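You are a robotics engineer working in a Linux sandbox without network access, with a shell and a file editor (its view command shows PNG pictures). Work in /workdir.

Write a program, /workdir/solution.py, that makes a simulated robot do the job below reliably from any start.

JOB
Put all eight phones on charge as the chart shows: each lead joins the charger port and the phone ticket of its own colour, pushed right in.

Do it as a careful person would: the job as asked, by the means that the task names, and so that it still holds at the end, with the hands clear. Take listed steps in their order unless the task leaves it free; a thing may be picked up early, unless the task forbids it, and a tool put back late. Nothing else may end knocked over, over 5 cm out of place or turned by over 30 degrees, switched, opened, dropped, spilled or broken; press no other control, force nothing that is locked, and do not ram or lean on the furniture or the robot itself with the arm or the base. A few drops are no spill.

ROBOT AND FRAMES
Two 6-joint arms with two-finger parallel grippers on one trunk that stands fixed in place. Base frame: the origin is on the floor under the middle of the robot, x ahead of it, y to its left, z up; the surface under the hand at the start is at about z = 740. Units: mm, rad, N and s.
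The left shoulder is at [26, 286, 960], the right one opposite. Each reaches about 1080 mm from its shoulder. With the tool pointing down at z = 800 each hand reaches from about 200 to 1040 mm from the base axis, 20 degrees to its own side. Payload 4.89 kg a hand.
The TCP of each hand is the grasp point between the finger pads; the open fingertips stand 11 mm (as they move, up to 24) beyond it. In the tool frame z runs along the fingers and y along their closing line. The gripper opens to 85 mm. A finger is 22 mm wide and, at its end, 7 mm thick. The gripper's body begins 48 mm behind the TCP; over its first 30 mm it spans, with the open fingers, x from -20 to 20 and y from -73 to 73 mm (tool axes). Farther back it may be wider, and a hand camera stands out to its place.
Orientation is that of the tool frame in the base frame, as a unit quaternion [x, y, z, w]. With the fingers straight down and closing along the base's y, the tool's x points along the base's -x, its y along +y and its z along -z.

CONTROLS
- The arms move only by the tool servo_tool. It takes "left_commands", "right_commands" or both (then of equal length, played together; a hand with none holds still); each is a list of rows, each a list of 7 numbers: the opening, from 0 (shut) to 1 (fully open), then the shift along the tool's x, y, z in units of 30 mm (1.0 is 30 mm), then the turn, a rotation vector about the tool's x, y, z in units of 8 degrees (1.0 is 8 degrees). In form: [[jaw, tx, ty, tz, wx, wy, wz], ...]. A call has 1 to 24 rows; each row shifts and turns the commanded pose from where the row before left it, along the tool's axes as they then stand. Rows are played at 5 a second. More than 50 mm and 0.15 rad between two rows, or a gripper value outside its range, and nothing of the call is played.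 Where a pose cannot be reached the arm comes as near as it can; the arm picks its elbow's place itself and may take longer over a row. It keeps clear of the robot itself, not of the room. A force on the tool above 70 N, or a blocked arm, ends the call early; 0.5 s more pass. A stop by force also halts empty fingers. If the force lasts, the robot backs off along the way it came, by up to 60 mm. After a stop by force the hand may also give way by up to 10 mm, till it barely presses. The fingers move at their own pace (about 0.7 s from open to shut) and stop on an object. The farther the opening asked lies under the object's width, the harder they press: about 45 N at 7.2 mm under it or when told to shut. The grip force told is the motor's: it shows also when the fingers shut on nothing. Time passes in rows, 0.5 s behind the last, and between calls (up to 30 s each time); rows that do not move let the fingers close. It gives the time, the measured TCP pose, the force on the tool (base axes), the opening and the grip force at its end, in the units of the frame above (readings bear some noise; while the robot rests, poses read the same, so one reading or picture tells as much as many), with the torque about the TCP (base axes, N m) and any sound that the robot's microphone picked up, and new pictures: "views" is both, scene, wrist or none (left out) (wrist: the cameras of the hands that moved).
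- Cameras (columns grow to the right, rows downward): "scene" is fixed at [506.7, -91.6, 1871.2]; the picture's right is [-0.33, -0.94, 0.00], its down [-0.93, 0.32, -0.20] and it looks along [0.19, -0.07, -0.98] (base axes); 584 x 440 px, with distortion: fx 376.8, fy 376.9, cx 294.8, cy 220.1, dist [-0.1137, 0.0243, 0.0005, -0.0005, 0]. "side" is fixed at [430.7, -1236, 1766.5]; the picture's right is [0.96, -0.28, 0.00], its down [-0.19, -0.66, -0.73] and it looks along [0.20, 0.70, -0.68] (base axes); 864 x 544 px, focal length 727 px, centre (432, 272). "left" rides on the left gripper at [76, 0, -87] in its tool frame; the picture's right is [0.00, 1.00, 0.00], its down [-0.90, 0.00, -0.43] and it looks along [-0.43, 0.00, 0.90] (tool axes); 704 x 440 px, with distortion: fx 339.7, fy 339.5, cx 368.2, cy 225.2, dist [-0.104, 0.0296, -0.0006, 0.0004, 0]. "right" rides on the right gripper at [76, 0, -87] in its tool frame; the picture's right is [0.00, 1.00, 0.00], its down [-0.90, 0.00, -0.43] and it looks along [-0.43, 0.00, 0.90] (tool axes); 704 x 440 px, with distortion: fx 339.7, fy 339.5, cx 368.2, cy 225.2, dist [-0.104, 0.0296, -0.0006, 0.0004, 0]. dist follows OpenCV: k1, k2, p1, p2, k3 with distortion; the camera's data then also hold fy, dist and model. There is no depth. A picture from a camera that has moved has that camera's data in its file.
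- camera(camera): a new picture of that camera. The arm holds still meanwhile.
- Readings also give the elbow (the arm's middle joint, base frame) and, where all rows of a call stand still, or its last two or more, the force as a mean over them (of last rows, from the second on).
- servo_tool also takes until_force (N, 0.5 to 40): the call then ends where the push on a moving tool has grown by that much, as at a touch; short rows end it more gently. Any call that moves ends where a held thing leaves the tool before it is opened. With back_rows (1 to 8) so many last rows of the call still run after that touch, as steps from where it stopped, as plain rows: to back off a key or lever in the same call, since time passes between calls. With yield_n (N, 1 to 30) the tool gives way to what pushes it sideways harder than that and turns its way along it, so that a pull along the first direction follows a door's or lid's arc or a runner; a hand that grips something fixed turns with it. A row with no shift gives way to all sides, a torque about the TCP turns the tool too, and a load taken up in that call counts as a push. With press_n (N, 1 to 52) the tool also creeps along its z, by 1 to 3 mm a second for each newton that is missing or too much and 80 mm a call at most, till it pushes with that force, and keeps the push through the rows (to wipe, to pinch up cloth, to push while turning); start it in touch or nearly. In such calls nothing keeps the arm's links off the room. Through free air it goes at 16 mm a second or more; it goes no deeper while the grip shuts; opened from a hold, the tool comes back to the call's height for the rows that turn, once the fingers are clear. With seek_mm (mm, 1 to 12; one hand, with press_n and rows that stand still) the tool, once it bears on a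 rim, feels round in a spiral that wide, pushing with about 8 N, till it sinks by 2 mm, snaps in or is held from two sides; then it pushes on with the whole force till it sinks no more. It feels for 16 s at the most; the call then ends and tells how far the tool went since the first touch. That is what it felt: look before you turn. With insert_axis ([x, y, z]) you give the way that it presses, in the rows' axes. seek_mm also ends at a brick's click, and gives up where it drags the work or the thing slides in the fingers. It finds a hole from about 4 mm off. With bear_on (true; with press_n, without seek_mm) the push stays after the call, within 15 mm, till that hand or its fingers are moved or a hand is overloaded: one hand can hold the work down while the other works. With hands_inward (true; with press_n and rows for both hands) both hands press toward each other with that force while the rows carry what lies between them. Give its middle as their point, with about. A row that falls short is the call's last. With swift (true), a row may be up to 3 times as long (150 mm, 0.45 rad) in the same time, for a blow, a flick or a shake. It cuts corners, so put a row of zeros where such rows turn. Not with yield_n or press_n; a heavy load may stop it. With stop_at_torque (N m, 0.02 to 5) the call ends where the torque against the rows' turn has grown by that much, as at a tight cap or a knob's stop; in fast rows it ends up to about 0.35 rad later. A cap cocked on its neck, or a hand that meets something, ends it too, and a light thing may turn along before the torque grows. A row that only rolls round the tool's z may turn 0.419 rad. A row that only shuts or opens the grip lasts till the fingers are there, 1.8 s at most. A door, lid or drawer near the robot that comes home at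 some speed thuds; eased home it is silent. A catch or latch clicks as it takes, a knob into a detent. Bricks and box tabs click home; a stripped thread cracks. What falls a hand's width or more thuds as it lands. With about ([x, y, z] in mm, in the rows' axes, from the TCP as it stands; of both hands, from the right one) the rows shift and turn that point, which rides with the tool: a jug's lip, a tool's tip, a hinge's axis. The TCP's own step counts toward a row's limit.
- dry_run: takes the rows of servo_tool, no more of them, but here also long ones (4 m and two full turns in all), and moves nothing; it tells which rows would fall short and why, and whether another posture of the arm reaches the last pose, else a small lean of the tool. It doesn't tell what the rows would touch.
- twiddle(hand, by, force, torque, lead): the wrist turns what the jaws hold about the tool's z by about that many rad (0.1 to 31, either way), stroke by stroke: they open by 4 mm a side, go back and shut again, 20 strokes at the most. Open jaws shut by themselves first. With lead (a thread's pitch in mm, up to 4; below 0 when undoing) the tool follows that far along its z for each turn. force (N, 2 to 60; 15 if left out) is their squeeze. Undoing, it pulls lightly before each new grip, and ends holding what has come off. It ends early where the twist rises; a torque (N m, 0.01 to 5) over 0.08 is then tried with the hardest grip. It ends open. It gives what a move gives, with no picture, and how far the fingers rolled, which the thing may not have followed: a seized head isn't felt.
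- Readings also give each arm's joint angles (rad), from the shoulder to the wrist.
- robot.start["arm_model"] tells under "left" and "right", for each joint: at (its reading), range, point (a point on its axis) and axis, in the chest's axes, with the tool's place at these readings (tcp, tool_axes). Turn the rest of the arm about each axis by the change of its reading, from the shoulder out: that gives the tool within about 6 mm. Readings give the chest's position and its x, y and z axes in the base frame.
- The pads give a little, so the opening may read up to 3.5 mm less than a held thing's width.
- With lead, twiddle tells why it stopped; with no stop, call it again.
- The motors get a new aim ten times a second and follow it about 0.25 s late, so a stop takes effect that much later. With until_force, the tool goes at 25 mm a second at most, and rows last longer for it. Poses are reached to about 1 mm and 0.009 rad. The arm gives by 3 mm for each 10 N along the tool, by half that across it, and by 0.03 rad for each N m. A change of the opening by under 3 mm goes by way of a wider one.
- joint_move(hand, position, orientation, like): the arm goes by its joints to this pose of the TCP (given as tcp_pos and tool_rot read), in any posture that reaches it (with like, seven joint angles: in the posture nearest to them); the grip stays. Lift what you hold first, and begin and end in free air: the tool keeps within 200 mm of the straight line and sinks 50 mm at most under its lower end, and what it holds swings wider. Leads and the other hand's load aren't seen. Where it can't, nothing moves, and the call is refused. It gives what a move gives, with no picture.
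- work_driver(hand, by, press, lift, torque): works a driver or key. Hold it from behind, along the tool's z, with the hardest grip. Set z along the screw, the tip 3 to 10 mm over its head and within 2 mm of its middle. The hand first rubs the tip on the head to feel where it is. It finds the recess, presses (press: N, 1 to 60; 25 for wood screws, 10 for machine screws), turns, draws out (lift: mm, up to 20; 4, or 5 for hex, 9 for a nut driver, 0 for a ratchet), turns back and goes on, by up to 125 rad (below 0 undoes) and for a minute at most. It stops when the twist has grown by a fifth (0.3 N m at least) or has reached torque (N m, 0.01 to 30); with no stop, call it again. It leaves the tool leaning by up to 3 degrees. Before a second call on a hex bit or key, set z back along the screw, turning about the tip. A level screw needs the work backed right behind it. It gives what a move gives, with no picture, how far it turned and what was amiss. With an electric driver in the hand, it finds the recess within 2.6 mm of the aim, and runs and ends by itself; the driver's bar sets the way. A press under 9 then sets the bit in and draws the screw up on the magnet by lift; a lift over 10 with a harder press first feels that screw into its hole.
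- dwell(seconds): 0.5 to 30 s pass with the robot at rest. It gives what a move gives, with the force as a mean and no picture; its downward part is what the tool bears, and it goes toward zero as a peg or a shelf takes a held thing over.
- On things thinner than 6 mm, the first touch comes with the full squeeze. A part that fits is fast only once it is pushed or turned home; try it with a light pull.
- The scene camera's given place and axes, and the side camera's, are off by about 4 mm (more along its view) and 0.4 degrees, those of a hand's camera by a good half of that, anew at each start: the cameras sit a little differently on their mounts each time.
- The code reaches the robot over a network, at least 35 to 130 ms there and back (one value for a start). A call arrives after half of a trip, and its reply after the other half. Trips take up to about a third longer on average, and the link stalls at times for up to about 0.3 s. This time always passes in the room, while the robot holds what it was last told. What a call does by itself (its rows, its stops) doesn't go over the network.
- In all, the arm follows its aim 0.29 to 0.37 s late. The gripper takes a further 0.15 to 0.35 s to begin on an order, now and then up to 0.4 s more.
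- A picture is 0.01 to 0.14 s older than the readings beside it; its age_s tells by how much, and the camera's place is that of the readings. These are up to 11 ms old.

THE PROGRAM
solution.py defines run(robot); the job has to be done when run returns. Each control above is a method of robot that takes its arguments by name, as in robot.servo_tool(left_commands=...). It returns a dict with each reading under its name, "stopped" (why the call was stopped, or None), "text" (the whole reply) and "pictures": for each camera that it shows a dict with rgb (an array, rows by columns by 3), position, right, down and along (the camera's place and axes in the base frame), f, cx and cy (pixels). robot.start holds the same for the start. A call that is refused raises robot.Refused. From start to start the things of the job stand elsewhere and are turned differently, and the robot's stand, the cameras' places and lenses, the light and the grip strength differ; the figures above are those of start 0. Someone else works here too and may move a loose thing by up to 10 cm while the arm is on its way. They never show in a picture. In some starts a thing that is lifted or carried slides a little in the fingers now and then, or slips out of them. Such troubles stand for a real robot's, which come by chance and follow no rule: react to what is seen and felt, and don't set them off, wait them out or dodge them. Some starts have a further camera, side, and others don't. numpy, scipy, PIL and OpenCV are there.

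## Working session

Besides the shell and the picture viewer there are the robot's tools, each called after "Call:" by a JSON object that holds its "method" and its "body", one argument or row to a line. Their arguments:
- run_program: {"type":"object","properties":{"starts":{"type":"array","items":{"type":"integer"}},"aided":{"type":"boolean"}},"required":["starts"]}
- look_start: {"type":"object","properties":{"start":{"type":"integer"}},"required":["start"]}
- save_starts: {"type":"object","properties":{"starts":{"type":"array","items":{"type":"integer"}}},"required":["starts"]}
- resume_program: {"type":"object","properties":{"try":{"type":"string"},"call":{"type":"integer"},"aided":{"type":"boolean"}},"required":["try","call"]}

Start 0 reads:
time: 0.0
left_tcp_pos: [537.0, 161.0, 1096.2]
left_tool_rot: [0.0, 1.0, 0.0, 0.0]
left_contact_force: [-0.8, 0.1, -0.3]
left_ft_torque: [0.01, 0.04, -0.02]
left_grip_width: 85.1
left_grip_force: 0.2
left_joint angles: [0.248, 0.086, 0.0, 1.6, 1.686, 1.571, 0.248]
left_elbow: [93.1, 404.4, 1382.9]
right_tcp_pos: [527.9, -321.1, 1054.7]
right_tool_rot: [0.0, 1.0, 0.0, 0.0]
right_contact_force: [-1.2, -1.0, 0.1]
right_ft_torque: [0.02, 0.01, -0.01]
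right_grip_width: 85.2
right_grip_force: 0.1
right_joint angles: [-0.077, -0.054, 0.0, 1.852, 1.796, 1.571, -0.077]
right_elbow: [37.4, -411.0, 1383.4]
chest position: [-0.1, -0.1, 960.0]
chest axes: [[1.0, 0.0, 0.0], [0.0, 1.0, 0.0], [0.0, 0.0, 1.0]]
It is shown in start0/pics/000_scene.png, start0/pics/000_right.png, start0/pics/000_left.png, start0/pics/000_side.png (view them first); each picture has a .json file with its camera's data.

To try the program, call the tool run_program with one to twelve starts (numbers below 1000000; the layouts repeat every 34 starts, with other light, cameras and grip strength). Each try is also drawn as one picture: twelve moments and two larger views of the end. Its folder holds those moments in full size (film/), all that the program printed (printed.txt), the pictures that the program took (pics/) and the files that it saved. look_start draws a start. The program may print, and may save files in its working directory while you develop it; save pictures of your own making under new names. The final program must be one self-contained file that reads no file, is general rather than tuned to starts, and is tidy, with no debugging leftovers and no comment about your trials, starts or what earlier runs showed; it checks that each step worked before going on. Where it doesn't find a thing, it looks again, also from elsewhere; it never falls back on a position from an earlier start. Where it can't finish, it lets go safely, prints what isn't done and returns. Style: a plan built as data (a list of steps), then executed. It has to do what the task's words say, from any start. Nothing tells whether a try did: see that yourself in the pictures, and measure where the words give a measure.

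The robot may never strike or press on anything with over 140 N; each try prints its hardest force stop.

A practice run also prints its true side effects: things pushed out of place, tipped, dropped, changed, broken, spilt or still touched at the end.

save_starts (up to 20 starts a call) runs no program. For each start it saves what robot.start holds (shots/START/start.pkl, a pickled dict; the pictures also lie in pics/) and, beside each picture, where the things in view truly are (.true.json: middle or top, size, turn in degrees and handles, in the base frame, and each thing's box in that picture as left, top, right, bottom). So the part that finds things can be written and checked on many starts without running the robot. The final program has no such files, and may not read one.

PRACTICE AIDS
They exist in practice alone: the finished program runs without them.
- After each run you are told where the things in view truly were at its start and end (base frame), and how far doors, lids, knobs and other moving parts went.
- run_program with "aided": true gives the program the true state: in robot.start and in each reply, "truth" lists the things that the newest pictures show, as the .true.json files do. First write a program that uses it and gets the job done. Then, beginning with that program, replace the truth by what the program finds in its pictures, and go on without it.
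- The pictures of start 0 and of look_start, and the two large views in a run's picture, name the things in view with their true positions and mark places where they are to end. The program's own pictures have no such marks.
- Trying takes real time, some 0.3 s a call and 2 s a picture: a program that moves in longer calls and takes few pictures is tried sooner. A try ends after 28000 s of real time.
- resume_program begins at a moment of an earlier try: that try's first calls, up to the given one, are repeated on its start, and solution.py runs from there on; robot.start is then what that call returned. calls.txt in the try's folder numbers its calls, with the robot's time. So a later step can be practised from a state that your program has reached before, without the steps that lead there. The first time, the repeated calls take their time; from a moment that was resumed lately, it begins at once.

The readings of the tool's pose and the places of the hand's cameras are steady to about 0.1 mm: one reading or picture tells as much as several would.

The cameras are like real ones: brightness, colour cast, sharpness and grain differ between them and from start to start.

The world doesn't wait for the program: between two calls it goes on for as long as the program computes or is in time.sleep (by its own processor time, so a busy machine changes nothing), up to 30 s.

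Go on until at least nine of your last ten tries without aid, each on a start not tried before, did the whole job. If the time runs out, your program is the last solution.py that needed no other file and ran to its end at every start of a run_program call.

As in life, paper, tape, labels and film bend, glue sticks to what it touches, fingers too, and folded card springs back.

```bash
cd /workdir; ls -laR . | head -50; cat start0/pics/*.json; nproc; free -g; python3 -c "import cv2,scipy,numpy;print(cv2.__version__,scipy.__version__,numpy.__version__)"; python3 --version
```

```text
.:
total 16
drwxr-xr-x  4 agent agent 4096 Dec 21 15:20 .
drwxr-xr-x 22 root  root  4096 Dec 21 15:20 ..
drwxr-xr-x  2 agent agent 4096 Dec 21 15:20 pics
drwxr-xr-x  3 agent agent 4096 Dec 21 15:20 start0

./pics:
total 8
drwxr-xr-x 2 agent agent 4096 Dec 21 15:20 .
drwxr-xr-x 4 agent agent 4096 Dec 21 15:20 ..

./start0:
total 12
drwxr-xr-x 3 agent agent 4096 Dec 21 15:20 .
drwxr-xr-x 4 agent agent 4096 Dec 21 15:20 ..
drwxr-xr-x 2 agent agent 4096 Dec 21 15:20 pics

./start0/pics:
total 1740
drwxr-xr-x 2 agent agent   4096 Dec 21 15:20 .
drwxr-xr-x 3 agent agent   4096 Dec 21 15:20 ..
-rw-r--r-- 1 agent agent    273 Jan  1  1970 000_left.json
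-rw-r--r-- 1 agent agent 357554 Jan  1  1970 000_left.png
-rw-r--r-- 1 agent agent    273 Jan  1  1970 000_right.json
-rw-r--r-- 1 agent agent 382047 Jan  1  1970 000_right.png
-rw-r--r-- 1 agent agent    274 Jan  1  1970 000_scene.json
-rw-r--r-- 1 agent agent 358436 Jan  1  1970 000_scene.png
-rw-r--r-- 1 agent agent    197 Jan  1  1970 000_side.json
-rw-r--r-- 1 agent agent 647247 Jan  1  1970 000_side.png
{"position": [462.2, 162.5, 1183.9], "right": [0.0006, 1.0, -0.0005], "down": [0.9025, -0.0004, 0.4306], "along": [0.4306, -0.0007, -0.9025], "f": 339.7, "cx": 368.2, "cy": 225.2, "fy": 339.5, "dist": [-0.104, 0.0296, -0.0006, 0.0004, 0], "model": "radial", "age_s": 0.072}{"position": [451.7, -321.2, 1142.1], "right": [0.001, 1.0, -0.0003], "down": [0.9026, -0.0007, 0.4306], "along": [0.4306, -0.0007, -0.9026], "f": 339.7, "cx": 368.2, "cy": 225.2, "fy": 339.5, "dist": [-0.104, 0.0296, -0.0006, 0.0004, 0], "model": "radial", "age_s": 0.094}{"position": [506.7, -91.6, 1871.2], "right": [-0.331, -0.9436, 0.0], "down": [-0.9253, 0.3245, -0.1964], "along": [0.1853, -0.065, -0.9805], "f": 376.8, "cx": 294.8, "cy": 220.1, "fy": 376.9, "dist": [-0.1137, 0.0243, 0.0005, -0.0005, 0], "model": "radial", "age_s": 0.081}{"position": [430.7, -1236.0, 1766.5], "right": [0.9605, -0.2783, 0.0], "down": [-0.1899, -0.6555, -0.7309], "along": [0.2034, 0.702, -0.6825], "f": 727.4, "cx": 432.0, "cy": 272.0, "age_s": 0.079}2
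               total        used        free      shared  buff/cache   available
Mem:               3           0           3           0           0           3
Swap:              0           0           0
4.12.0 1.16.1 2.3.5
Python 3.13.15
```

View /workdir/start0/pics/000_scene.png

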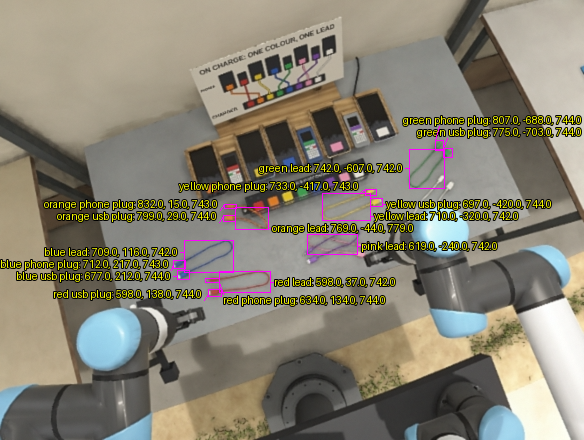

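View /workdir/start0/pics/000_side.png

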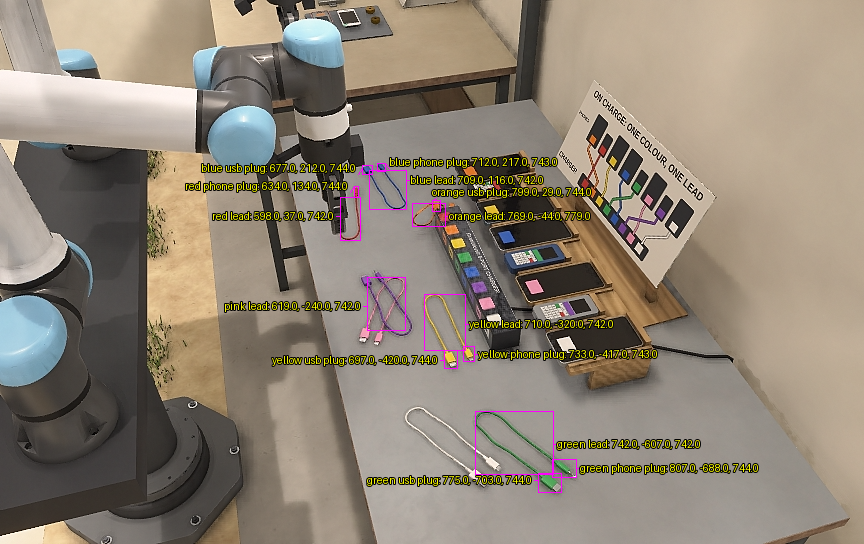

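View /workdir/start0/pics/000_left.png

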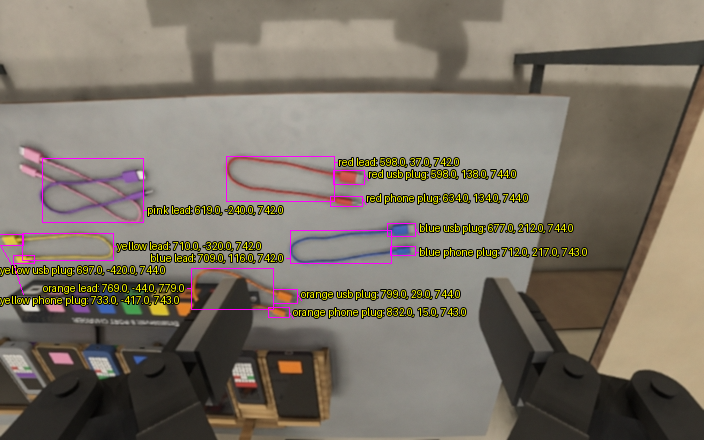

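View /workdir/start0/pics/000_right.png

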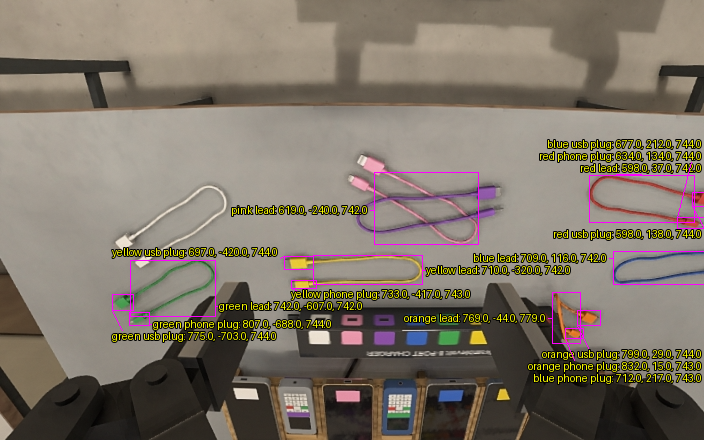

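Call:
{"method": "save_starts", "body": {
  "starts": [0,1,2,3,4,5,6,7,8,9,10,11,12,13,14,15,16,17,18,19]
}}

```text
shots/0: start.pkl, pics/000_scene.true.json, pics/000_right.true.json, pics/000_left.true.json, pics/000_side.true.json
shots/1: start.pkl, pics/000_scene.true.json, pics/000_right.true.json, pics/000_left.true.json, pics/000_side.true.json
shots/2: start.pkl, pics/000_scene.true.json, pics/000_right.true.json, pics/000_left.true.json, pics/000_side.true.json
shots/3: start.pkl, pics/000_scene.true.json, pics/000_right.true.json, pics/000_left.true.json, pics/000_side.true.json
shots/4: start.pkl, pics/000_scene.true.json, pics/000_right.true.json, pics/000_left.true.json, pics/000_side.true.json
shots/5: start.pkl, pics/000_scene.true.json, pics/000_right.true.json, pics/000_left.true.json, pics/000_side.true.json
shots/6: start.pkl, pics/000_scene.true.json, pics/000_right.true.json, pics/000_left.true.json, pics/000_side.true.json
shots/7: start.pkl, pics/000_scene.true.json, pics/000_right.true.json, pics/000_left.true.json, pics/000_side.true.json
shots/8: start.pkl, pics/000_scene.true.json, pics/000_right.true.json, pics/000_left.true.json, pics/000_side.true.json
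shots/9: start.pkl, pics/000_scene.true.json, pics/000_right.true.json, pics/000_left.true.json, pics/000_side.true.json
shots/10: start.pkl, pics/000_scene.true.json, pics/000_right.true.json, pics/000_left.true.json, pics/000_side.true.json
shots/11: start.pkl, pics/000_scene.true.json, pics/000_right.true.json, pics/000_left.true.json, pics/000_side.true.json
shots/12: start.pkl, pics/000_scene.true.json, pics/000_right.true.json, pics/000_left.true.json, pics/000_side.true.json
shots/13: start.pkl, pics/000_scene.true.json, pics/000_right.true.json, pics/000_left.true.json, pics/000_side.true.json
shots/14: start.pkl, pics/000_scene.true.json, pics/000_right.true.json, pics/000_left.true.json, pics/000_side.true.json
shots/15: start.pkl, pics/000_scene.true.json, pics/000_right.true.json, pics/000_left.true.json, pics/000_side.true.json
shots/16: start.pkl, pics/000_scene.true.json, pics/000_right.true.json, pics/000_left.true.json, pics/000_side.true.json
shots/17: start.pkl, pics/000_scene.true.json, pics/000_right.true.json, pics/000_left.true.json, pics/000_side.true.json
shots/18: start.pkl, pics/000_scene.true.json, pics/000_right.true.json, pics/000_left.true.json, pics/000_side.true.json
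shots/19: start.pkl, pics/000_scene.true.json, pics/000_right.true.json, pics/000_left.true.json, pics/000_side.true.json
```

Call:
{"method": "save_starts", "body": {
  "starts": [20,21,22,23,24,25,26,27,28,29,30,31,32,33]
}}

```text
shots/20: start.pkl, pics/000_scene.true.json, pics/000_right.true.json, pics/000_left.true.json, pics/000_side.true.json
shots/21: start.pkl, pics/000_scene.true.json, pics/000_right.true.json, pics/000_left.true.json, pics/000_side.true.json
shots/22: start.pkl, pics/000_scene.true.json, pics/000_right.true.json, pics/000_left.true.json, pics/000_side.true.json
shots/23: start.pkl, pics/000_scene.true.json, pics/000_right.true.json, pics/000_left.true.json, pics/000_side.true.json
shots/24: start.pkl, pics/000_scene.true.json, pics/000_right.true.json, pics/000_left.true.json, pics/000_side.true.json
shots/25: start.pkl, pics/000_scene.true.json, pics/000_right.true.json, pics/000_left.true.json, pics/000_side.true.json
shots/26: start.pkl, pics/000_scene.true.json, pics/000_right.true.json, pics/000_left.true.json, pics/000_side.true.json
shots/27: start.pkl, pics/000_scene.true.json, pics/000_right.true.json, pics/000_left.true.json, pics/000_side.true.json
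shots/28: start.pkl, pics/000_scene.true.json, pics/000_right.true.json, pics/000_left.true.json, pics/000_side.true.json
shots/29: start.pkl, pics/000_scene.true.json, pics/000_right.true.json, pics/000_left.true.json, pics/000_side.true.json
shots/30: start.pkl, pics/000_scene.true.json, pics/000_right.true.json, pics/000_left.true.json, pics/000_side.true.json
shots/31: start.pkl, pics/000_scene.true.json, pics/000_right.true.json, pics/000_left.true.json, pics/000_side.true.json
shots/32: start.pkl, pics/000_scene.true.json, pics/000_right.true.json, pics/000_left.true.json, pics/000_side.true.json
shots/33: start.pkl, pics/000_scene.true.json, pics/000_right.true.json, pics/000_left.true.json, pics/000_side.true.json
```

```bash
cd /workdir; ls shots/0 shots/0/pics; for f in shots/0/pics/*.true.json; do echo $f; cat $f; echo; done; python3 -c "
import pickle
d=pickle.load(open('shots/0/start.pkl','rb'))
for k,v in d.items():
    if k=='pictures':
        for c,p in v.items(): print(c,{a:(b if a!='rgb' else b.shape) for a,b in p.items()})
    else: print(k,repr(v))
"
```

```text
shots/0:
pics
start.pkl

shots/0/pics:
000_left.json
000_left.png
000_left.true.json
000_right.json
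000_right.png
000_right.true.json
000_scene.json
000_scene.png
000_scene.true.json
000_side.json
000_side.png
000_side.true.json
shots/0/pics/000_left.true.json
{"time_s": 0.0, "things": [{"name": "orange lead", "centre": [769.0, -44.0, 779.0], "corners": [[825.0, -3.0, 743.0], [791.0, 10.0, 744.0], [719.0, -74.0, 798.0], [726.0, -78.0, 815.0]], "top_z": 826.0, "box": [191, 268, 273, 309]}, {"name": "orange usb plug", "centre": [799.0, 29.0, 744.0], "size": [16.0, 8.0, 31.0], "yaw": -23.0, "tilt": 90, "foot_top_z": [740.0, 749.0], "box": [273, 289, 297, 303]}, {"name": "orange phone plug", "centre": [832.0, 15.0, 743.0], "size": [12.0, 7.0, 27.0], "yaw": -23.0, "tilt": 90, "foot_top_z": [740.0, 747.0], "box": [268, 307, 289, 317]}, {"name": "red lead", "centre": [598.0, 37.0, 742.0], "corners": [[630.0, 111.0, 744.0], [595.0, 117.0, 744.0], [573.0, -22.0, 742.0], [601.0, -28.0, 742.0]], "top_z": 745.0, "box": [226, 156, 334, 201]}, {"name": "red usb plug", "centre": [598.0, 138.0, 744.0], "size": [16.0, 8.0, 31.0], "yaw": -11.0, "tilt": 90, "foot_top_z": [740.0, 748.0], "box": [333, 170, 364, 184]}, {"name": "red phone plug", "centre": [634.0, 134.0, 744.0], "size": [9.0, 9.0, 36.0], "yaw": -11.0, "tilt": 90, "foot_top_z": [740.0, 749.0], "box": [330, 196, 362, 206]}, {"name": "yellow lead", "centre": [710.0, -320.0, 742.0], "corners": [[731.0, -398.0, 743.0], [722.0, -252.0, 742.0], [695.0, -256.0, 742.0], [695.0, -399.0, 744.0]], "top_z": 745.0, "box": [22, 233, 113, 260]}, {"name": "yellow usb plug", "centre": [697.0, -420.0, 744.0], "size": [16.0, 8.0, 31.0], "yaw": -176.0, "tilt": 90, "foot_top_z": [740.0, 748.0], "box": [-1, 234, 23, 245]}, {"name": "yellow phone plug", "centre": [733.0, -417.0, 743.0], "size": [12.0, 7.0, 27.0], "yaw": -175.0, "tilt": 90, "foot_top_z":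 [740.0, 747.0], "box": [13, 255, 34, 263]}, {"name": "blue lead", "centre": [709.0, 116.0, 742.0], "corners": [[729.0, 50.0, 742.0], [715.0, 198.0, 743.0], [680.0, 191.0, 744.0], [705.0, 47.0, 742.0]], "top_z": 745.0, "box": [290, 230, 391, 263]}, {"name": "blue usb plug", "centre": [677.0, 212.0, 744.0], "size": [16.0, 8.0, 31.0], "yaw": 8.0, "tilt": 90, "foot_top_z": [740.0, 748.0], "box": [387, 223, 415, 236]}, {"name": "blue phone plug", "centre": [712.0, 217.0, 743.0], "size": [12.0, 7.0, 27.0], "yaw": 8.0, "tilt": 90, "foot_top_z": [740.0, 747.0], "box": [390, 246, 415, 255]}, {"name": "green lead", "centre": [742.0, -607.0, 742.0], "corners": [[796.0, -667.0, 744.0], [724.0, -545.0, 742.0], [698.0, -559.0, 742.0], [764.0, -684.0, 744.0]], "top_z": 745.0}, {"name": "green usb plug", "centre": [775.0, -703.0, 744.0], "size": [16.0, 8.0, 31.0], "yaw": -151.0, "tilt": 90, "foot_top_z": [740.0, 748.0]}, {"name": "green phone plug", "centre": [807.0, -688.0, 744.0], "size": [9.0, 9.0, 36.0], "yaw": -151.0, "tilt": 90, "foot_top_z": [740.0, 749.0]}, {"name": "pink lead", "centre": [619.0, -240.0, 742.0], "corners": [[665.0, -192.0, 742.0], [639.0, -178.0, 742.0], [568.0, -299.0, 744.0], [590.0, -317.0, 743.0]], "top_z": 745.0, "box": [42, 158, 143, 222]}]}
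shots/0/pics/000_right.true.json
{"time_s": 0.0, "things": [{"name": "orange lead", "centre": [769.0, -44.0, 779.0], "corners": [[825.0, -3.0, 743.0], [791.0, 10.0, 744.0], [719.0, -74.0, 798.0], [726.0, -78.0, 815.0]], "top_z": 826.0, "box": [552, 292, 580, 343]}, {"name": "orange usb plug", "centre": [799.0, 29.0, 744.0], "size": [16.0, 8.0, 31.0], "yaw": -23.0, "tilt": 90, "foot_top_z": [740.0, 749.0], "box": [577, 310, 600, 325]}, {"name": "orange phone plug", "centre": [832.0, 15.0, 743.0], "size": [12.0, 7.0, 27.0], "yaw": -23.0, "tilt": 90, "foot_top_z": [740.0, 747.0], "box": [565, 328, 583, 338]}, {"name": "red lead", "centre": [598.0, 37.0, 742.0], "corners": [[630.0, 111.0, 744.0], [595.0, 117.0, 744.0], [573.0, -22.0, 742.0], [601.0, -28.0, 742.0]], "top_z": 745.0, "box": [589, 175, 694, 222]}, {"name": "red usb plug", "centre": [598.0, 138.0, 744.0], "size": [16.0, 8.0, 31.0], "yaw": -11.0, "tilt": 90, "foot_top_z": [740.0, 748.0], "box": [692, 192, 720, 206]}, {"name": "red phone plug", "centre": [634.0, 134.0, 744.0], "size": [9.0, 9.0, 36.0], "yaw": -11.0, "tilt": 90, "foot_top_z": [740.0, 749.0], "box": [677, 217, 705, 228]}, {"name": "yellow lead", "centre": [710.0, -320.0, 742.0], "corners": [[731.0, -398.0, 743.0], [722.0, -252.0, 742.0], [695.0, -256.0, 742.0], [695.0, -399.0, 744.0]], "top_z": 745.0, "box": [313, 255, 422, 284]}, {"name": "yellow usb plug", "centre": [697.0, -420.0, 744.0], "size": [16.0, 8.0, 31.0], "yaw": -176.0, "tilt": 90, "foot_top_z": [740.0, 748.0], "box": [284, 256, 313, 269]}, {"name": "yellow phone plug", "centre": [733.0, -417.0, 743.0], "size": [12.0, 7.0, 27.0], "yaw": -175.0, "tilt": 90, "foot_top_z": [740.0, 747.0], "box": [291, 280, 316, 288]}, {"name": "blue lead", "centre": [709.0, 116.0, 742.0], "corners": [[729.0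, 50.0, 742.0], [715.0, 198.0, 743.0], [680.0, 191.0, 744.0], [705.0, 47.0, 742.0]], "top_z": 745.0, "box": [613, 251, 715, 284]}, {"name": "blue usb plug", "centre": [677.0, 212.0, 744.0], "size": [16.0, 8.0, 31.0], "yaw": 8.0, "tilt": 90, "foot_top_z": [740.0, 748.0], "box": [713, 244, 742, 257]}, {"name": "blue phone plug", "centre": [712.0, 217.0, 743.0], "size": [12.0, 7.0, 27.0], "yaw": 8.0, "tilt": 90, "foot_top_z": [740.0, 747.0], "box": [707, 265, 731, 274]}, {"name": "green lead", "centre": [742.0, -607.0, 742.0], "corners": [[796.0, -667.0, 744.0], [724.0, -545.0, 742.0], [698.0, -559.0, 742.0], [764.0, -684.0, 744.0]], "top_z": 745.0, "box": [130, 260, 215, 316]}, {"name": "green usb plug", "centre": [775.0, -703.0, 744.0], "size": [16.0, 8.0, 31.0], "yaw": -151.0, "tilt": 90, "foot_top_z": [740.0, 748.0], "box": [112, 294, 133, 310]}, {"name": "green phone plug", "centre": [807.0, -688.0, 744.0], "size": [9.0, 9.0, 36.0], "yaw": -151.0, "tilt": 90, "foot_top_z": [740.0, 749.0], "box": [129, 312, 149, 325]}, {"name": "pink lead", "centre": [619.0, -240.0, 742.0], "corners": [[665.0, -192.0, 742.0], [639.0, -178.0, 742.0], [568.0, -299.0, 744.0], [590.0, -317.0, 743.0]], "top_z": 745.0, "box": [374, 172, 478, 244]}]}
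shots/0/pics/000_scene.true.json
{"time_s": 0.0, "things": [{"name": "orange lead", "centre": [769.0, -44.0, 779.0], "corners": [[825.0, -3.0, 743.0], [791.0, 10.0, 744.0], [719.0, -74.0, 798.0], [726.0, -78.0, 815.0]], "top_z": 826.0, "box": [235, 207, 268, 229]}, {"name": "orange usb plug", "centre": [799.0, 29.0, 744.0], "size": [16.0, 8.0, 31.0], "yaw": -23.0, "tilt": 90, "foot_top_z": [740.0, 749.0], "box": [223, 215, 235, 221]}, {"name": "orange phone plug", "centre": [832.0, 15.0, 743.0], "size": [12.0, 7.0, 27.0], "yaw": -23.0, "tilt": 90, "foot_top_z": [740.0, 747.0], "box": [224, 204, 236, 208]}, {"name": "red lead", "centre": [598.0, 37.0, 742.0], "corners": [[630.0, 111.0, 744.0], [595.0, 117.0, 744.0], [573.0, -22.0, 742.0], [601.0, -28.0, 742.0]], "top_z": 745.0, "box": [219, 271, 270, 292]}, {"name": "red usb plug", "centre": [598.0, 138.0, 744.0], "size": [16.0, 8.0, 31.0], "yaw": -11.0, "tilt": 90, "foot_top_z": [740.0, 748.0], "box": [208, 289, 221, 296]}, {"name": "red phone plug", "centre": [634.0, 134.0, 744.0], "size": [9.0, 9.0, 36.0], "yaw": -11.0, "tilt": 90, "foot_top_z": [740.0, 749.0], "box": [205, 278, 219, 282]}, {"name": "yellow lead", "centre": [710.0, -320.0, 742.0], "corners": [[731.0, -398.0, 743.0], [722.0, -252.0, 742.0], [695.0, -256.0, 742.0], [695.0, -399.0, 744.0]], "top_z": 745.0, "box": [322, 193, 370, 220]}, {"name": "yellow usb plug", "centre": [697.0, -420.0, 744.0], "size": [16.0, 8.0, 31.0], "yaw": -176.0, "tilt": 90, "foot_top_z": [740.0, 748.0], "box": [370, 198, 382, 206]}, {"name": "yellow phone plug", "centre": [733.0, -417.0, 743.0], "size": [12.0, 7.0, 27.0], "yaw": -175.0, "tilt": 90, "foot_top_z": [740.0, 747.0], "box": [365, 189, 376, 195]}, {"name": "blue lead", "centre": [709.0, 116.0, 742.0], "corners": [[729.0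, 50.0, 742.0], [715.0, 198.0, 743.0], [680.0, 191.0, 744.0], [705.0, 47.0, 742.0]], "top_z": 745.0, "box": [184, 240, 233, 272]}, {"name": "blue usb plug", "centre": [677.0, 212.0, 744.0], "size": [16.0, 8.0, 31.0], "yaw": 8.0, "tilt": 90, "foot_top_z": [740.0, 748.0], "box": [177, 270, 189, 279]}, {"name": "blue phone plug", "centre": [712.0, 217.0, 743.0], "size": [12.0, 7.0, 27.0], "yaw": 8.0, "tilt": 90, "foot_top_z": [740.0, 747.0], "box": [173, 260, 185, 268]}, {"name": "green lead", "centre": [742.0, -607.0, 742.0], "corners": [[796.0, -667.0, 744.0], [724.0, -545.0, 742.0], [698.0, -559.0, 742.0], [764.0, -684.0, 744.0]], "top_z": 745.0, "box": [409, 149, 444, 188]}, {"name": "green usb plug", "centre": [775.0, -703.0, 744.0], "size": [16.0, 8.0, 31.0], "yaw": -151.0, "tilt": 90, "foot_top_z": [740.0, 748.0], "box": [443, 148, 452, 157]}, {"name": "green phone plug", "centre": [807.0, -688.0, 744.0], "size": [9.0, 9.0, 36.0], "yaw": -151.0, "tilt": 90, "foot_top_z": [740.0, 749.0], "box": [435, 140, 443, 150]}, {"name": "pink lead", "centre": [619.0, -240.0, 742.0], "corners": [[665.0, -192.0, 742.0], [639.0, -178.0, 742.0], [568.0, -299.0, 744.0], [590.0, -317.0, 743.0]], "top_z": 745.0, "box": [307, 234, 357, 254]}]}
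shots/0/pics/000_side.true.json
{"time_s": 0.0, "things": [{"name": "orange lead", "centre": [769.0, -44.0, 779.0], "corners": [[825.0, -3.0, 743.0], [791.0, 10.0, 744.0], [719.0, -74.0, 798.0], [726.0, -78.0, 815.0]], "top_z": 826.0, "box": [412, 203, 445, 226]}, {"name": "orange usb plug", "centre": [799.0, 29.0, 744.0], "size": [16.0, 8.0, 31.0], "yaw": -23.0, "tilt": 90, "foot_top_z": [740.0, 749.0], "box": [432, 200, 440, 211]}, {"name": "orange phone plug", "centre": [832.0, 15.0, 743.0], "size": [12.0, 7.0, 27.0], "yaw": -23.0, "tilt": 90, "foot_top_z": [740.0, 747.0]}, {"name": "red lead", "centre": [598.0, 37.0, 742.0], "corners": [[630.0, 111.0, 744.0], [595.0, 117.0, 744.0], [573.0, -22.0, 742.0], [601.0, -28.0, 742.0]], "top_z": 745.0, "box": [340, 197, 360, 240]}, {"name": "red usb plug", "centre": [598.0, 138.0, 744.0], "size": [16.0, 8.0, 31.0], "yaw": -11.0, "tilt": 90, "foot_top_z": [740.0, 748.0]}, {"name": "red phone plug", "centre": [634.0, 134.0, 744.0], "size": [9.0, 9.0, 36.0], "yaw": -11.0, "tilt": 90, "foot_top_z": [740.0, 749.0], "box": [354, 186, 358, 197]}, {"name": "yellow lead", "centre": [710.0, -320.0, 742.0], "corners": [[731.0, -398.0, 743.0], [722.0, -252.0, 742.0], [695.0, -256.0, 742.0], [695.0, -399.0, 744.0]], "top_z": 745.0, "box": [424, 294, 465, 350]}, {"name": "yellow usb plug", "centre": [697.0, -420.0, 744.0], "size": [16.0, 8.0, 31.0], "yaw": -176.0, "tilt": 90, "foot_top_z": [740.0, 748.0], "box": [444, 350, 457, 368]}, {"name": "yellow phone plug", "centre": [733.0, -417.0, 743.0], "size": [12.0, 7.0, 27.0], "yaw": -175.0, "tilt": 90, "foot_top_z": [740.0, 747.0], "box": [463, 346, 474, 361]}, {"name": "blue lead", "centre": [709.0, 116.0, 742.0], "corners": [[729.0, 50.0, 742.0], [715.0, 198.0, 743.0], [680.0, 191.0, 744.0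], [705.0, 47.0, 742.0]], "top_z": 745.0, "box": [369, 170, 406, 209]}, {"name": "blue usb plug", "centre": [677.0, 212.0, 744.0], "size": [16.0, 8.0, 31.0], "yaw": 8.0, "tilt": 90, "foot_top_z": [740.0, 748.0], "box": [362, 165, 372, 174]}, {"name": "blue phone plug", "centre": [712.0, 217.0, 743.0], "size": [12.0, 7.0, 27.0], "yaw": 8.0, "tilt": 90, "foot_top_z": [740.0, 747.0], "box": [377, 163, 385, 171]}, {"name": "green lead", "centre": [742.0, -607.0, 742.0], "corners": [[796.0, -667.0, 744.0], [724.0, -545.0, 742.0], [698.0, -559.0, 742.0], [764.0, -684.0, 744.0]], "top_z": 745.0, "box": [475, 411, 553, 474]}, {"name": "green usb plug", "centre": [775.0, -703.0, 744.0], "size": [16.0, 8.0, 31.0], "yaw": -151.0, "tilt": 90, "foot_top_z": [740.0, 748.0], "box": [538, 473, 561, 492]}, {"name": "green phone plug", "centre": [807.0, -688.0, 744.0], "size": [9.0, 9.0, 36.0], "yaw": -151.0, "tilt": 90, "foot_top_z": [740.0, 749.0], "box": [552, 459, 576, 477]}, {"name": "pink lead", "centre": [619.0, -240.0, 742.0], "corners": [[665.0, -192.0, 742.0], [639.0, -178.0, 742.0], [568.0, -299.0, 744.0], [590.0, -317.0, 743.0]], "top_z": 745.0, "box": [367, 277, 405, 330]}]}
stopped None
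text 'time: 0.0\nleft_tcp_pos: [537.0, 161.0, 1096.2]\nleft_tool_rot: [0.0, 1.0, 0.0, 0.0]\nleft_contact_force: [-0.8, 0.1, -0.3]\nleft_ft_torque: [0.01, 0.04, -0.02]\nleft_grip_width: 85.1\nleft_grip_force: 0.2\nleft_joint angles: [0.248, 0.086, 0.0, 1.6, 1.686, 1.571, 0.248]\nleft_elbow: [93.1, 404.4, 1382.9]\nright_tcp_pos: [527.9, -321.1, 1054.7]\nright_tool_rot: [0.0, 1.0, 0.0, 0.0]\nright_contact_force: [-1.2, -1.0, 0.1]\nright_ft_torque: [0.02, 0.01, -0.01]\nright_grip_width: 85.2\nright_grip_force: 0.1\nright_joint angles: [-0.077, -0.054, 0.0, 1.852, 1.796, 1.571, -0.077]\nright_elbow: [37.4, -411.0, 1383.4]\nchest position: [-0.1, -0.1, 960.0]\nchest axes: [[1.0, 0.0, 0.0], [0.0, 1.0, 0.0], [0.0, 0.0, 1.0]]'
time 0.0
left_tcp_pos [537.0, 161.0, 1096.2]
left_tool_rot [0.0, 1.0, 0.0, 0.0]
left_contact_force [-0.8, 0.1, -0.3]
left_ft_torque [0.01, 0.04, -0.02]
left_grip_width 85.1
left_grip_force 0.2
left_joint angles [0.248, 0.086, 0.0, 1.6, 1.686, 1.571, 0.248]
left_elbow [93.1, 404.4, 1382.9]
right_tcp_pos [527.9, -321.1, 1054.7]
right_tool_rot [0.0, 1.0, 0.0, 0.0]
right_contact_force [-1.2, -1.0, 0.1]
right_ft_torque [0.02, 0.01, -0.01]
right_grip_width 85.2
right_grip_force 0.1
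right_joint angles [-0.077, -0.054, 0.0, 1.852, 1.796, 1.571, -0.077]
right_elbow [37.4, -411.0, 1383.4]
chest position [-0.1, -0.1, 960.0]
chest axes [[1.0, 0.0, 0.0], [0.0, 1.0, 0.0], [0.0, 0.0, 1.0]]
scene {'position': array([ 506.7,  -91.6, 1871.2]), 'right': array([-0.331 , -0.9436,  0.    ]), 'down': array([-0.9253,  0.3245, -0.1964]), 'along': array([ 0.1853, -0.065 , -0.9805]), 'f': 376.8, 'cx': 294.8, 'cy': 220.1, 'fy': 376.9, 'dist': array([-0.1137,  0.0243,  0.0005, -0.0005,  0.    ]), 'model': 'radial', 'age_s': 0.081, 'rgb': (440, 584, 3)}
right {'position': array([ 451.7, -321.2, 1142.1]), 'right': array([ 1.e-03,  1.e+00, -3.e-04]), 'down': array([ 9.026e-01, -7.000e-04,  4.306e-01]), 'along': array([ 4.306e-01, -7.000e-04, -9.026e-01]), 'f': 339.7, 'cx': 368.2, 'cy': 225.2, 'fy': 339.5, 'dist': array([-0.104 ,  0.0296, -0.0006,  0.0004,  0.    ]), 'model': 'radial', 'age_s': 0.094, 'rgb': (440, 704, 3)}
left {'position': array([ 462.2,  162.5, 1183.9]), 'right': array([ 6.e-04,  1.e+00, -5.e-04]), 'down': array([ 9.025e-01, -4.000e-04,  4.306e-01]), 'along': array([ 4.306e-01, -7.000e-04, -9.025e-01]), 'f': 339.7, 'cx': 368.2, 'cy': 225.2, 'fy': 339.5, 'dist': array([-0.104 ,  0.0296, -0.0006,  0.0004,  0.    ]), 'model': 'radial', 'age_s': 0.072, 'rgb': (440, 704, 3)}
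side {'position': array([  430.7, -1236. ,  1766.5]), 'right': array([ 0.9605, -0.2783,  0.    ]), 'down': array([-0.1899, -0.6555, -0.7309]), 'along': array([ 0.2034,  0.702 , -0.6825]), 'f': 727.4, 'cx': 432.0, 'cy': 272.0, 'age_s': 0.079, 'rgb': (544, 864, 3)}
arm_model {'left': {'at': [0.24784, 0.0857, 0.0, 1.60029, 1.68651, 1.57062, 0.24801], 'range': [[-2.96706, 2.96706], [-1.65806, 1.95477], [0.0, 0.0], [0.03491, 2.86234], [-1.15192, 4.76475], [-2.96706, 2.96706], [-3.05433, 3.05433]], 'point': [[60.0, 420.0, 0.0], [26.2, 286.2, 0.0], [26.2, 286.2, 0.0], [93.6, 404.3, 423.4], [471.1, 308.8, 378.3], [439.9, 185.7, 378.3], [536.9, 161.1, 278.4]], 'axis': [[0.0, 0.0, -1.0], [0.2453, 0.9695, 0.0], [0.0, 0.0, 0.0], [0.2453, 0.9695, 0.0], [-0.2453, -0.9695, 0.0], [0.9695, -0.2453, 0.0004], [-0.0003, 0.0003, 1.0]], 'slides': [False, False, False, False, False, False, False], 'tcp': [536.9, 161.1, 136.3], 'tool_axes': [[-1.0, -0.0002, -0.0003], [-0.0002, 1.0, -0.0003], [0.0003, -0.0003, -1.0]]}, 'right': {'at': [-0.07592, -0.05428, 0.0, 1.85092, 1.79664, 1.5708, -0.07592], 'range': [[-2.96706, 2.96706], [-1.65806, 1.95477], [0.0, 0.0], [0.03491, 2.86234], [-1.15192, 4.76475], [-2.96706, 2.96706], [-3.05433, 3.05433]], 'point': [[60.0, -420.0, 0.0], [70.5, -282.4, 0.0], [70.5, -282.4, 0.0], [37.5, -411.3, 424.4], [418.5, -440.3, 336.6], [428.1, -313.6, 336.6], [527.8, -321.2, 236.6]], 'axis': [[0.0, 0.0, 1.0], [0.0759, 0.9971, 0.0], [0.0, 0.0, 0.0], [0.0759, 0.9971, 0.0], [-0.0759, -0.9971, 0.0], [-0.9971, 0.0759, 0.0], [0.0, 0.0, -1.0]], 'slides': [False, False, False, False, False, False, False], 'tcp': [527.8, -321.2, 94.5], 'tool_axes': [[-1.0, 0.0, 0.0], [0.0, 1.0, 0.0], [0.0, 0.0, -1.0]]}}
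```

```bash
cd /workdir; mkdir -p tmp; cat > tmp/up.py <<'E'
import sys,cv2
# up.py in out x0 y0 x1 y1 scale
a=sys.argv
im=cv2.imread(a[1]); x0,y0,x1,y1=map(int,a[3:7]); s=float(a[7])
cv2.imwrite(a[2],cv2.resize(im[y0:y1,x0:x1],None,fx=s,fy=s,interpolation=cv2.INTER_CUBIC))
E
python3 tmp/up.py shots/0/pics/000_side.png tmp/a.png 340 60 760 420 3
python3 tmp/up.py shots/0/pics/000_scene.png tmp/b.png 160 0 480 320 3.5
python3 tmp/up.py shots/0/pics/000_right.png tmp/c.png 200 130 620 440 3
```

```text
(no output)
```

View /workdir/tmp/a.png

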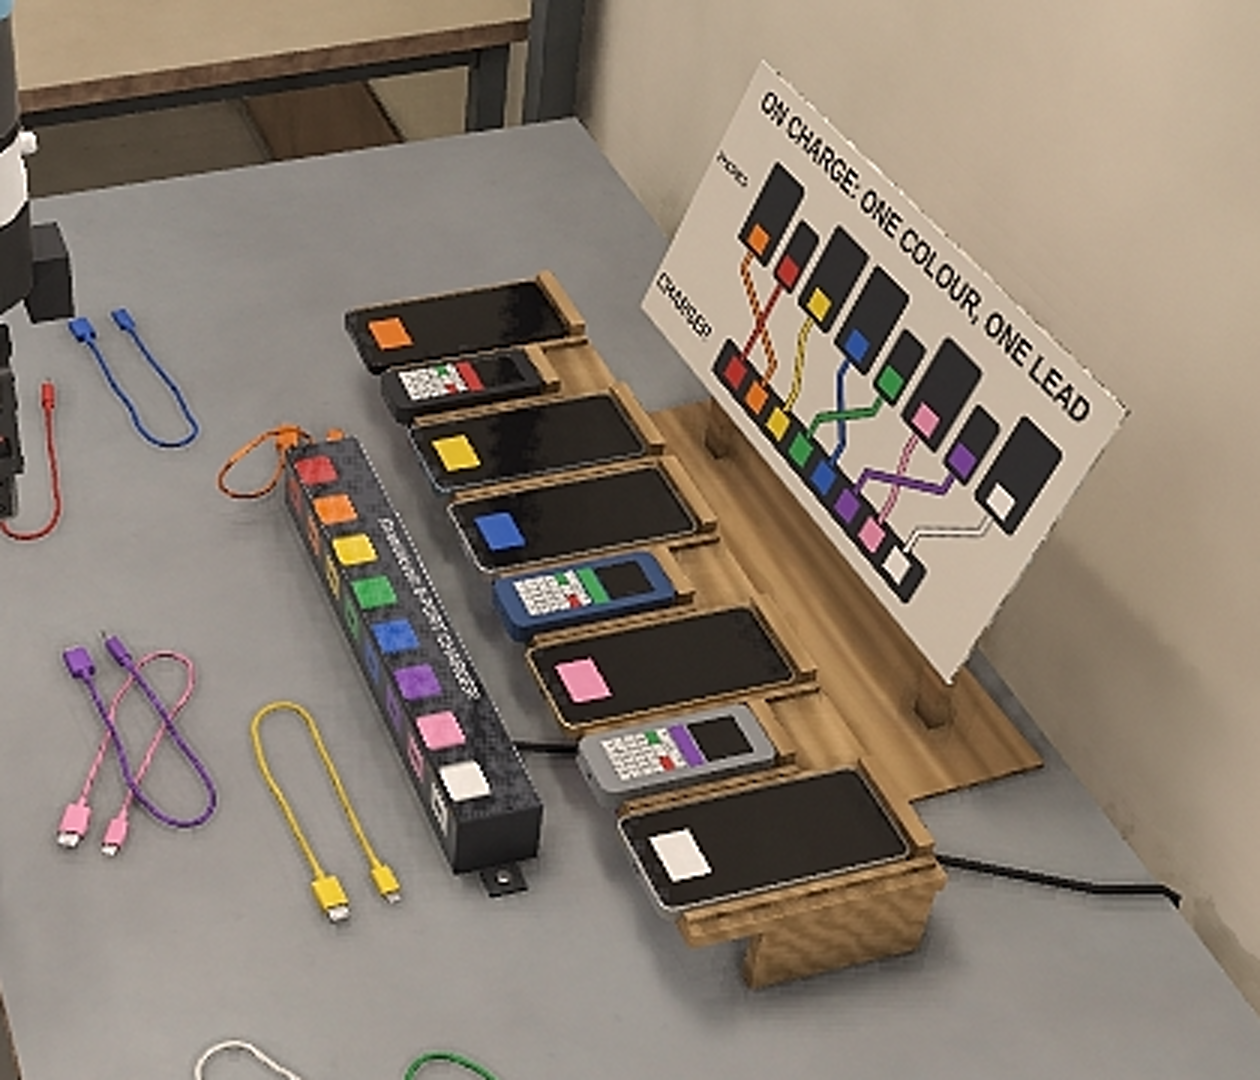

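View /workdir/tmp/b.png

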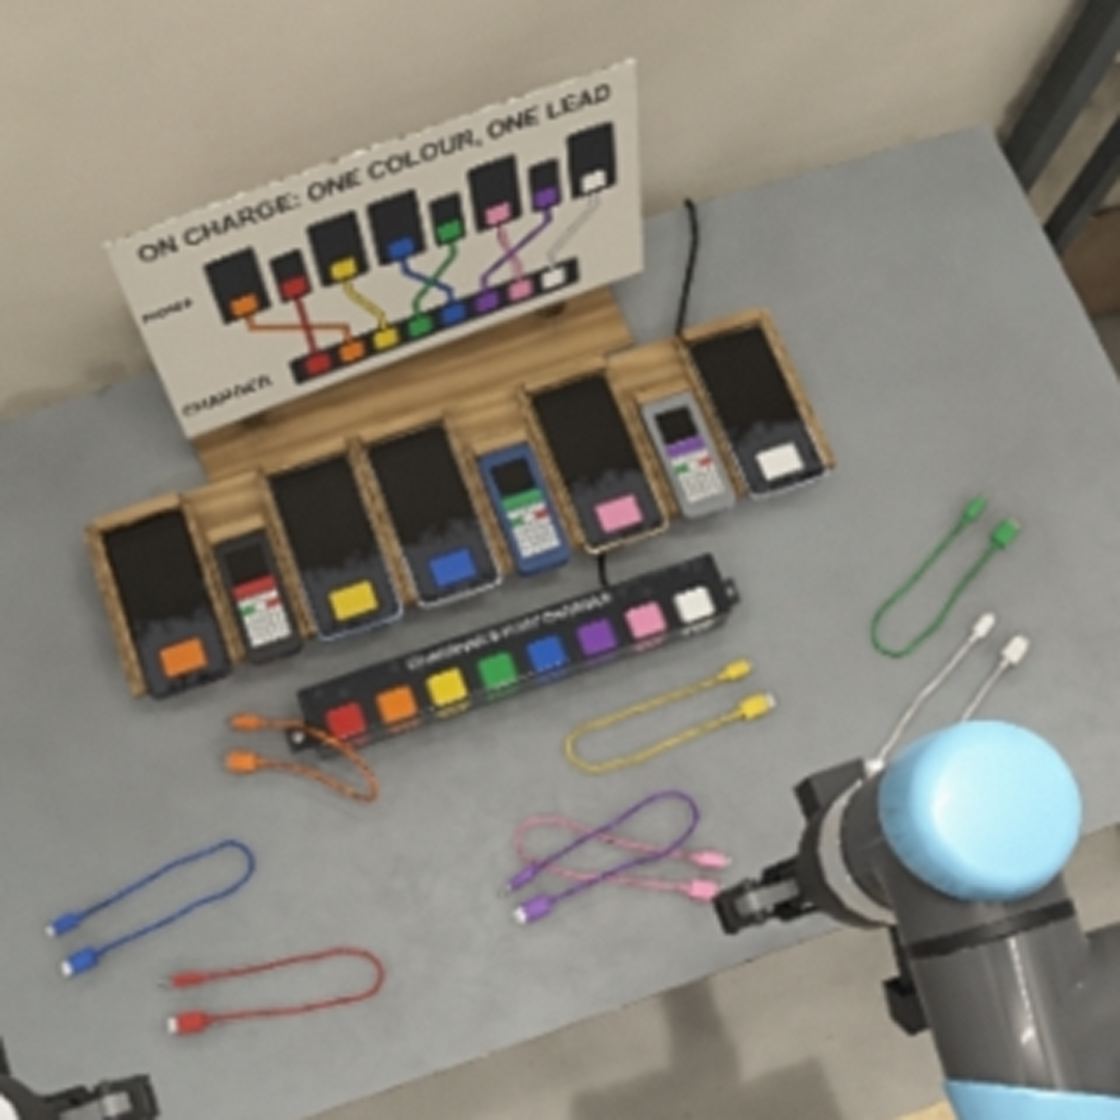

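View /workdir/tmp/c.png

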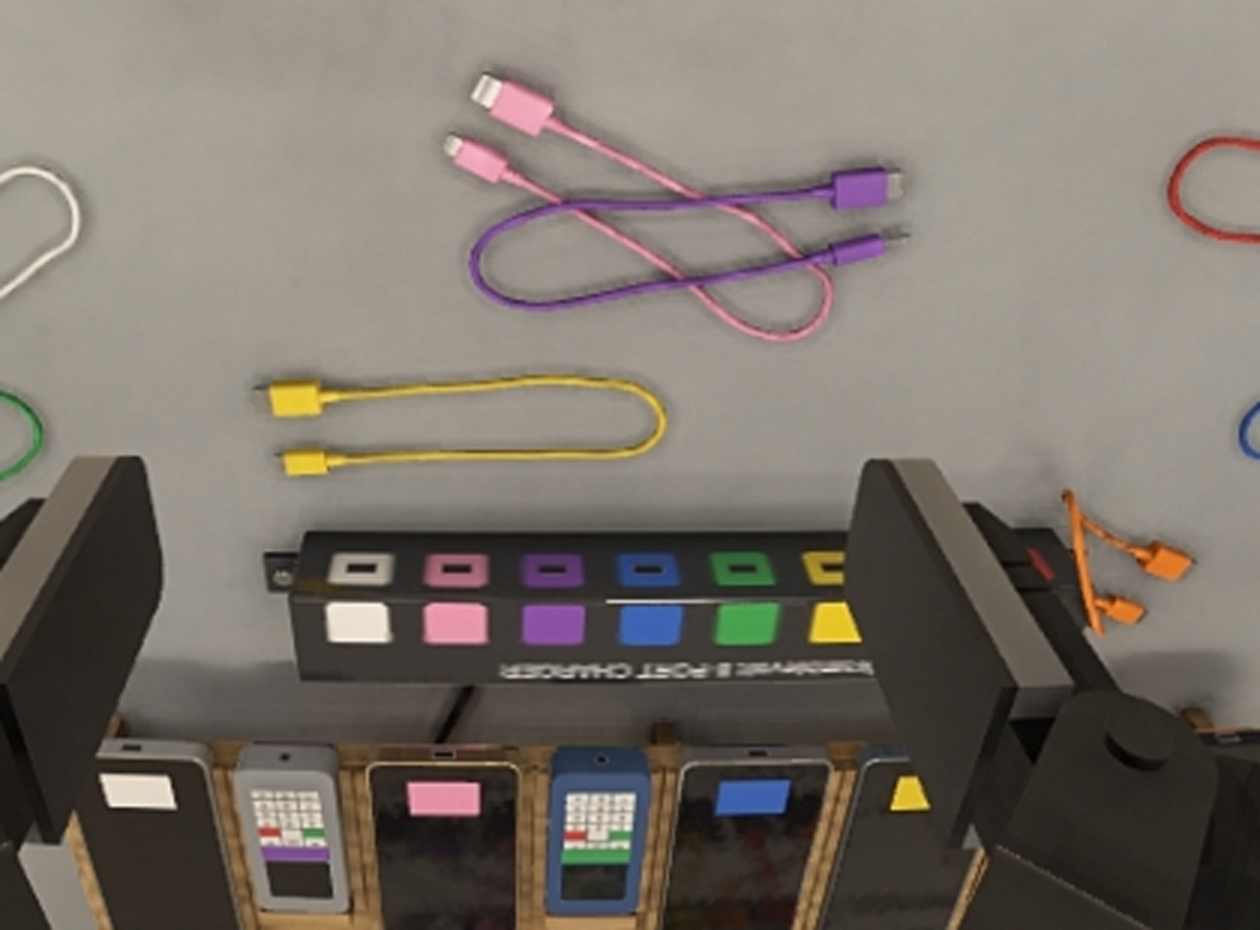

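```bash
cd /workdir; cat > tmp/mont.py <<'E'
import cv2,numpy as np
for k in range(0,34,9):
    ims=[]
    for s in range(k,k+9):
        if s<34:
            im=cv2.imread(f'shots/{s}/pics/000_scene.png'); 
            print(s,im.shape)
            im=cv2.resize(im,(584,440))
            cv2.putText(im,str(s),(5,25),0,0.9,(0,0,255),2)
        else: im=np.zeros((440,584,3),np.uint8)
        ims.append(im)
    cv2.imwrite(f'tmp/m{k}.png',np.vstack([np.hstack(ims[i:i+3]) for i in (0,3,6)]))
E
python3 tmp/mont.py | awk '{print $2,$3}' | sort | uniq -c
```

```text
     34 (440, 584,
```

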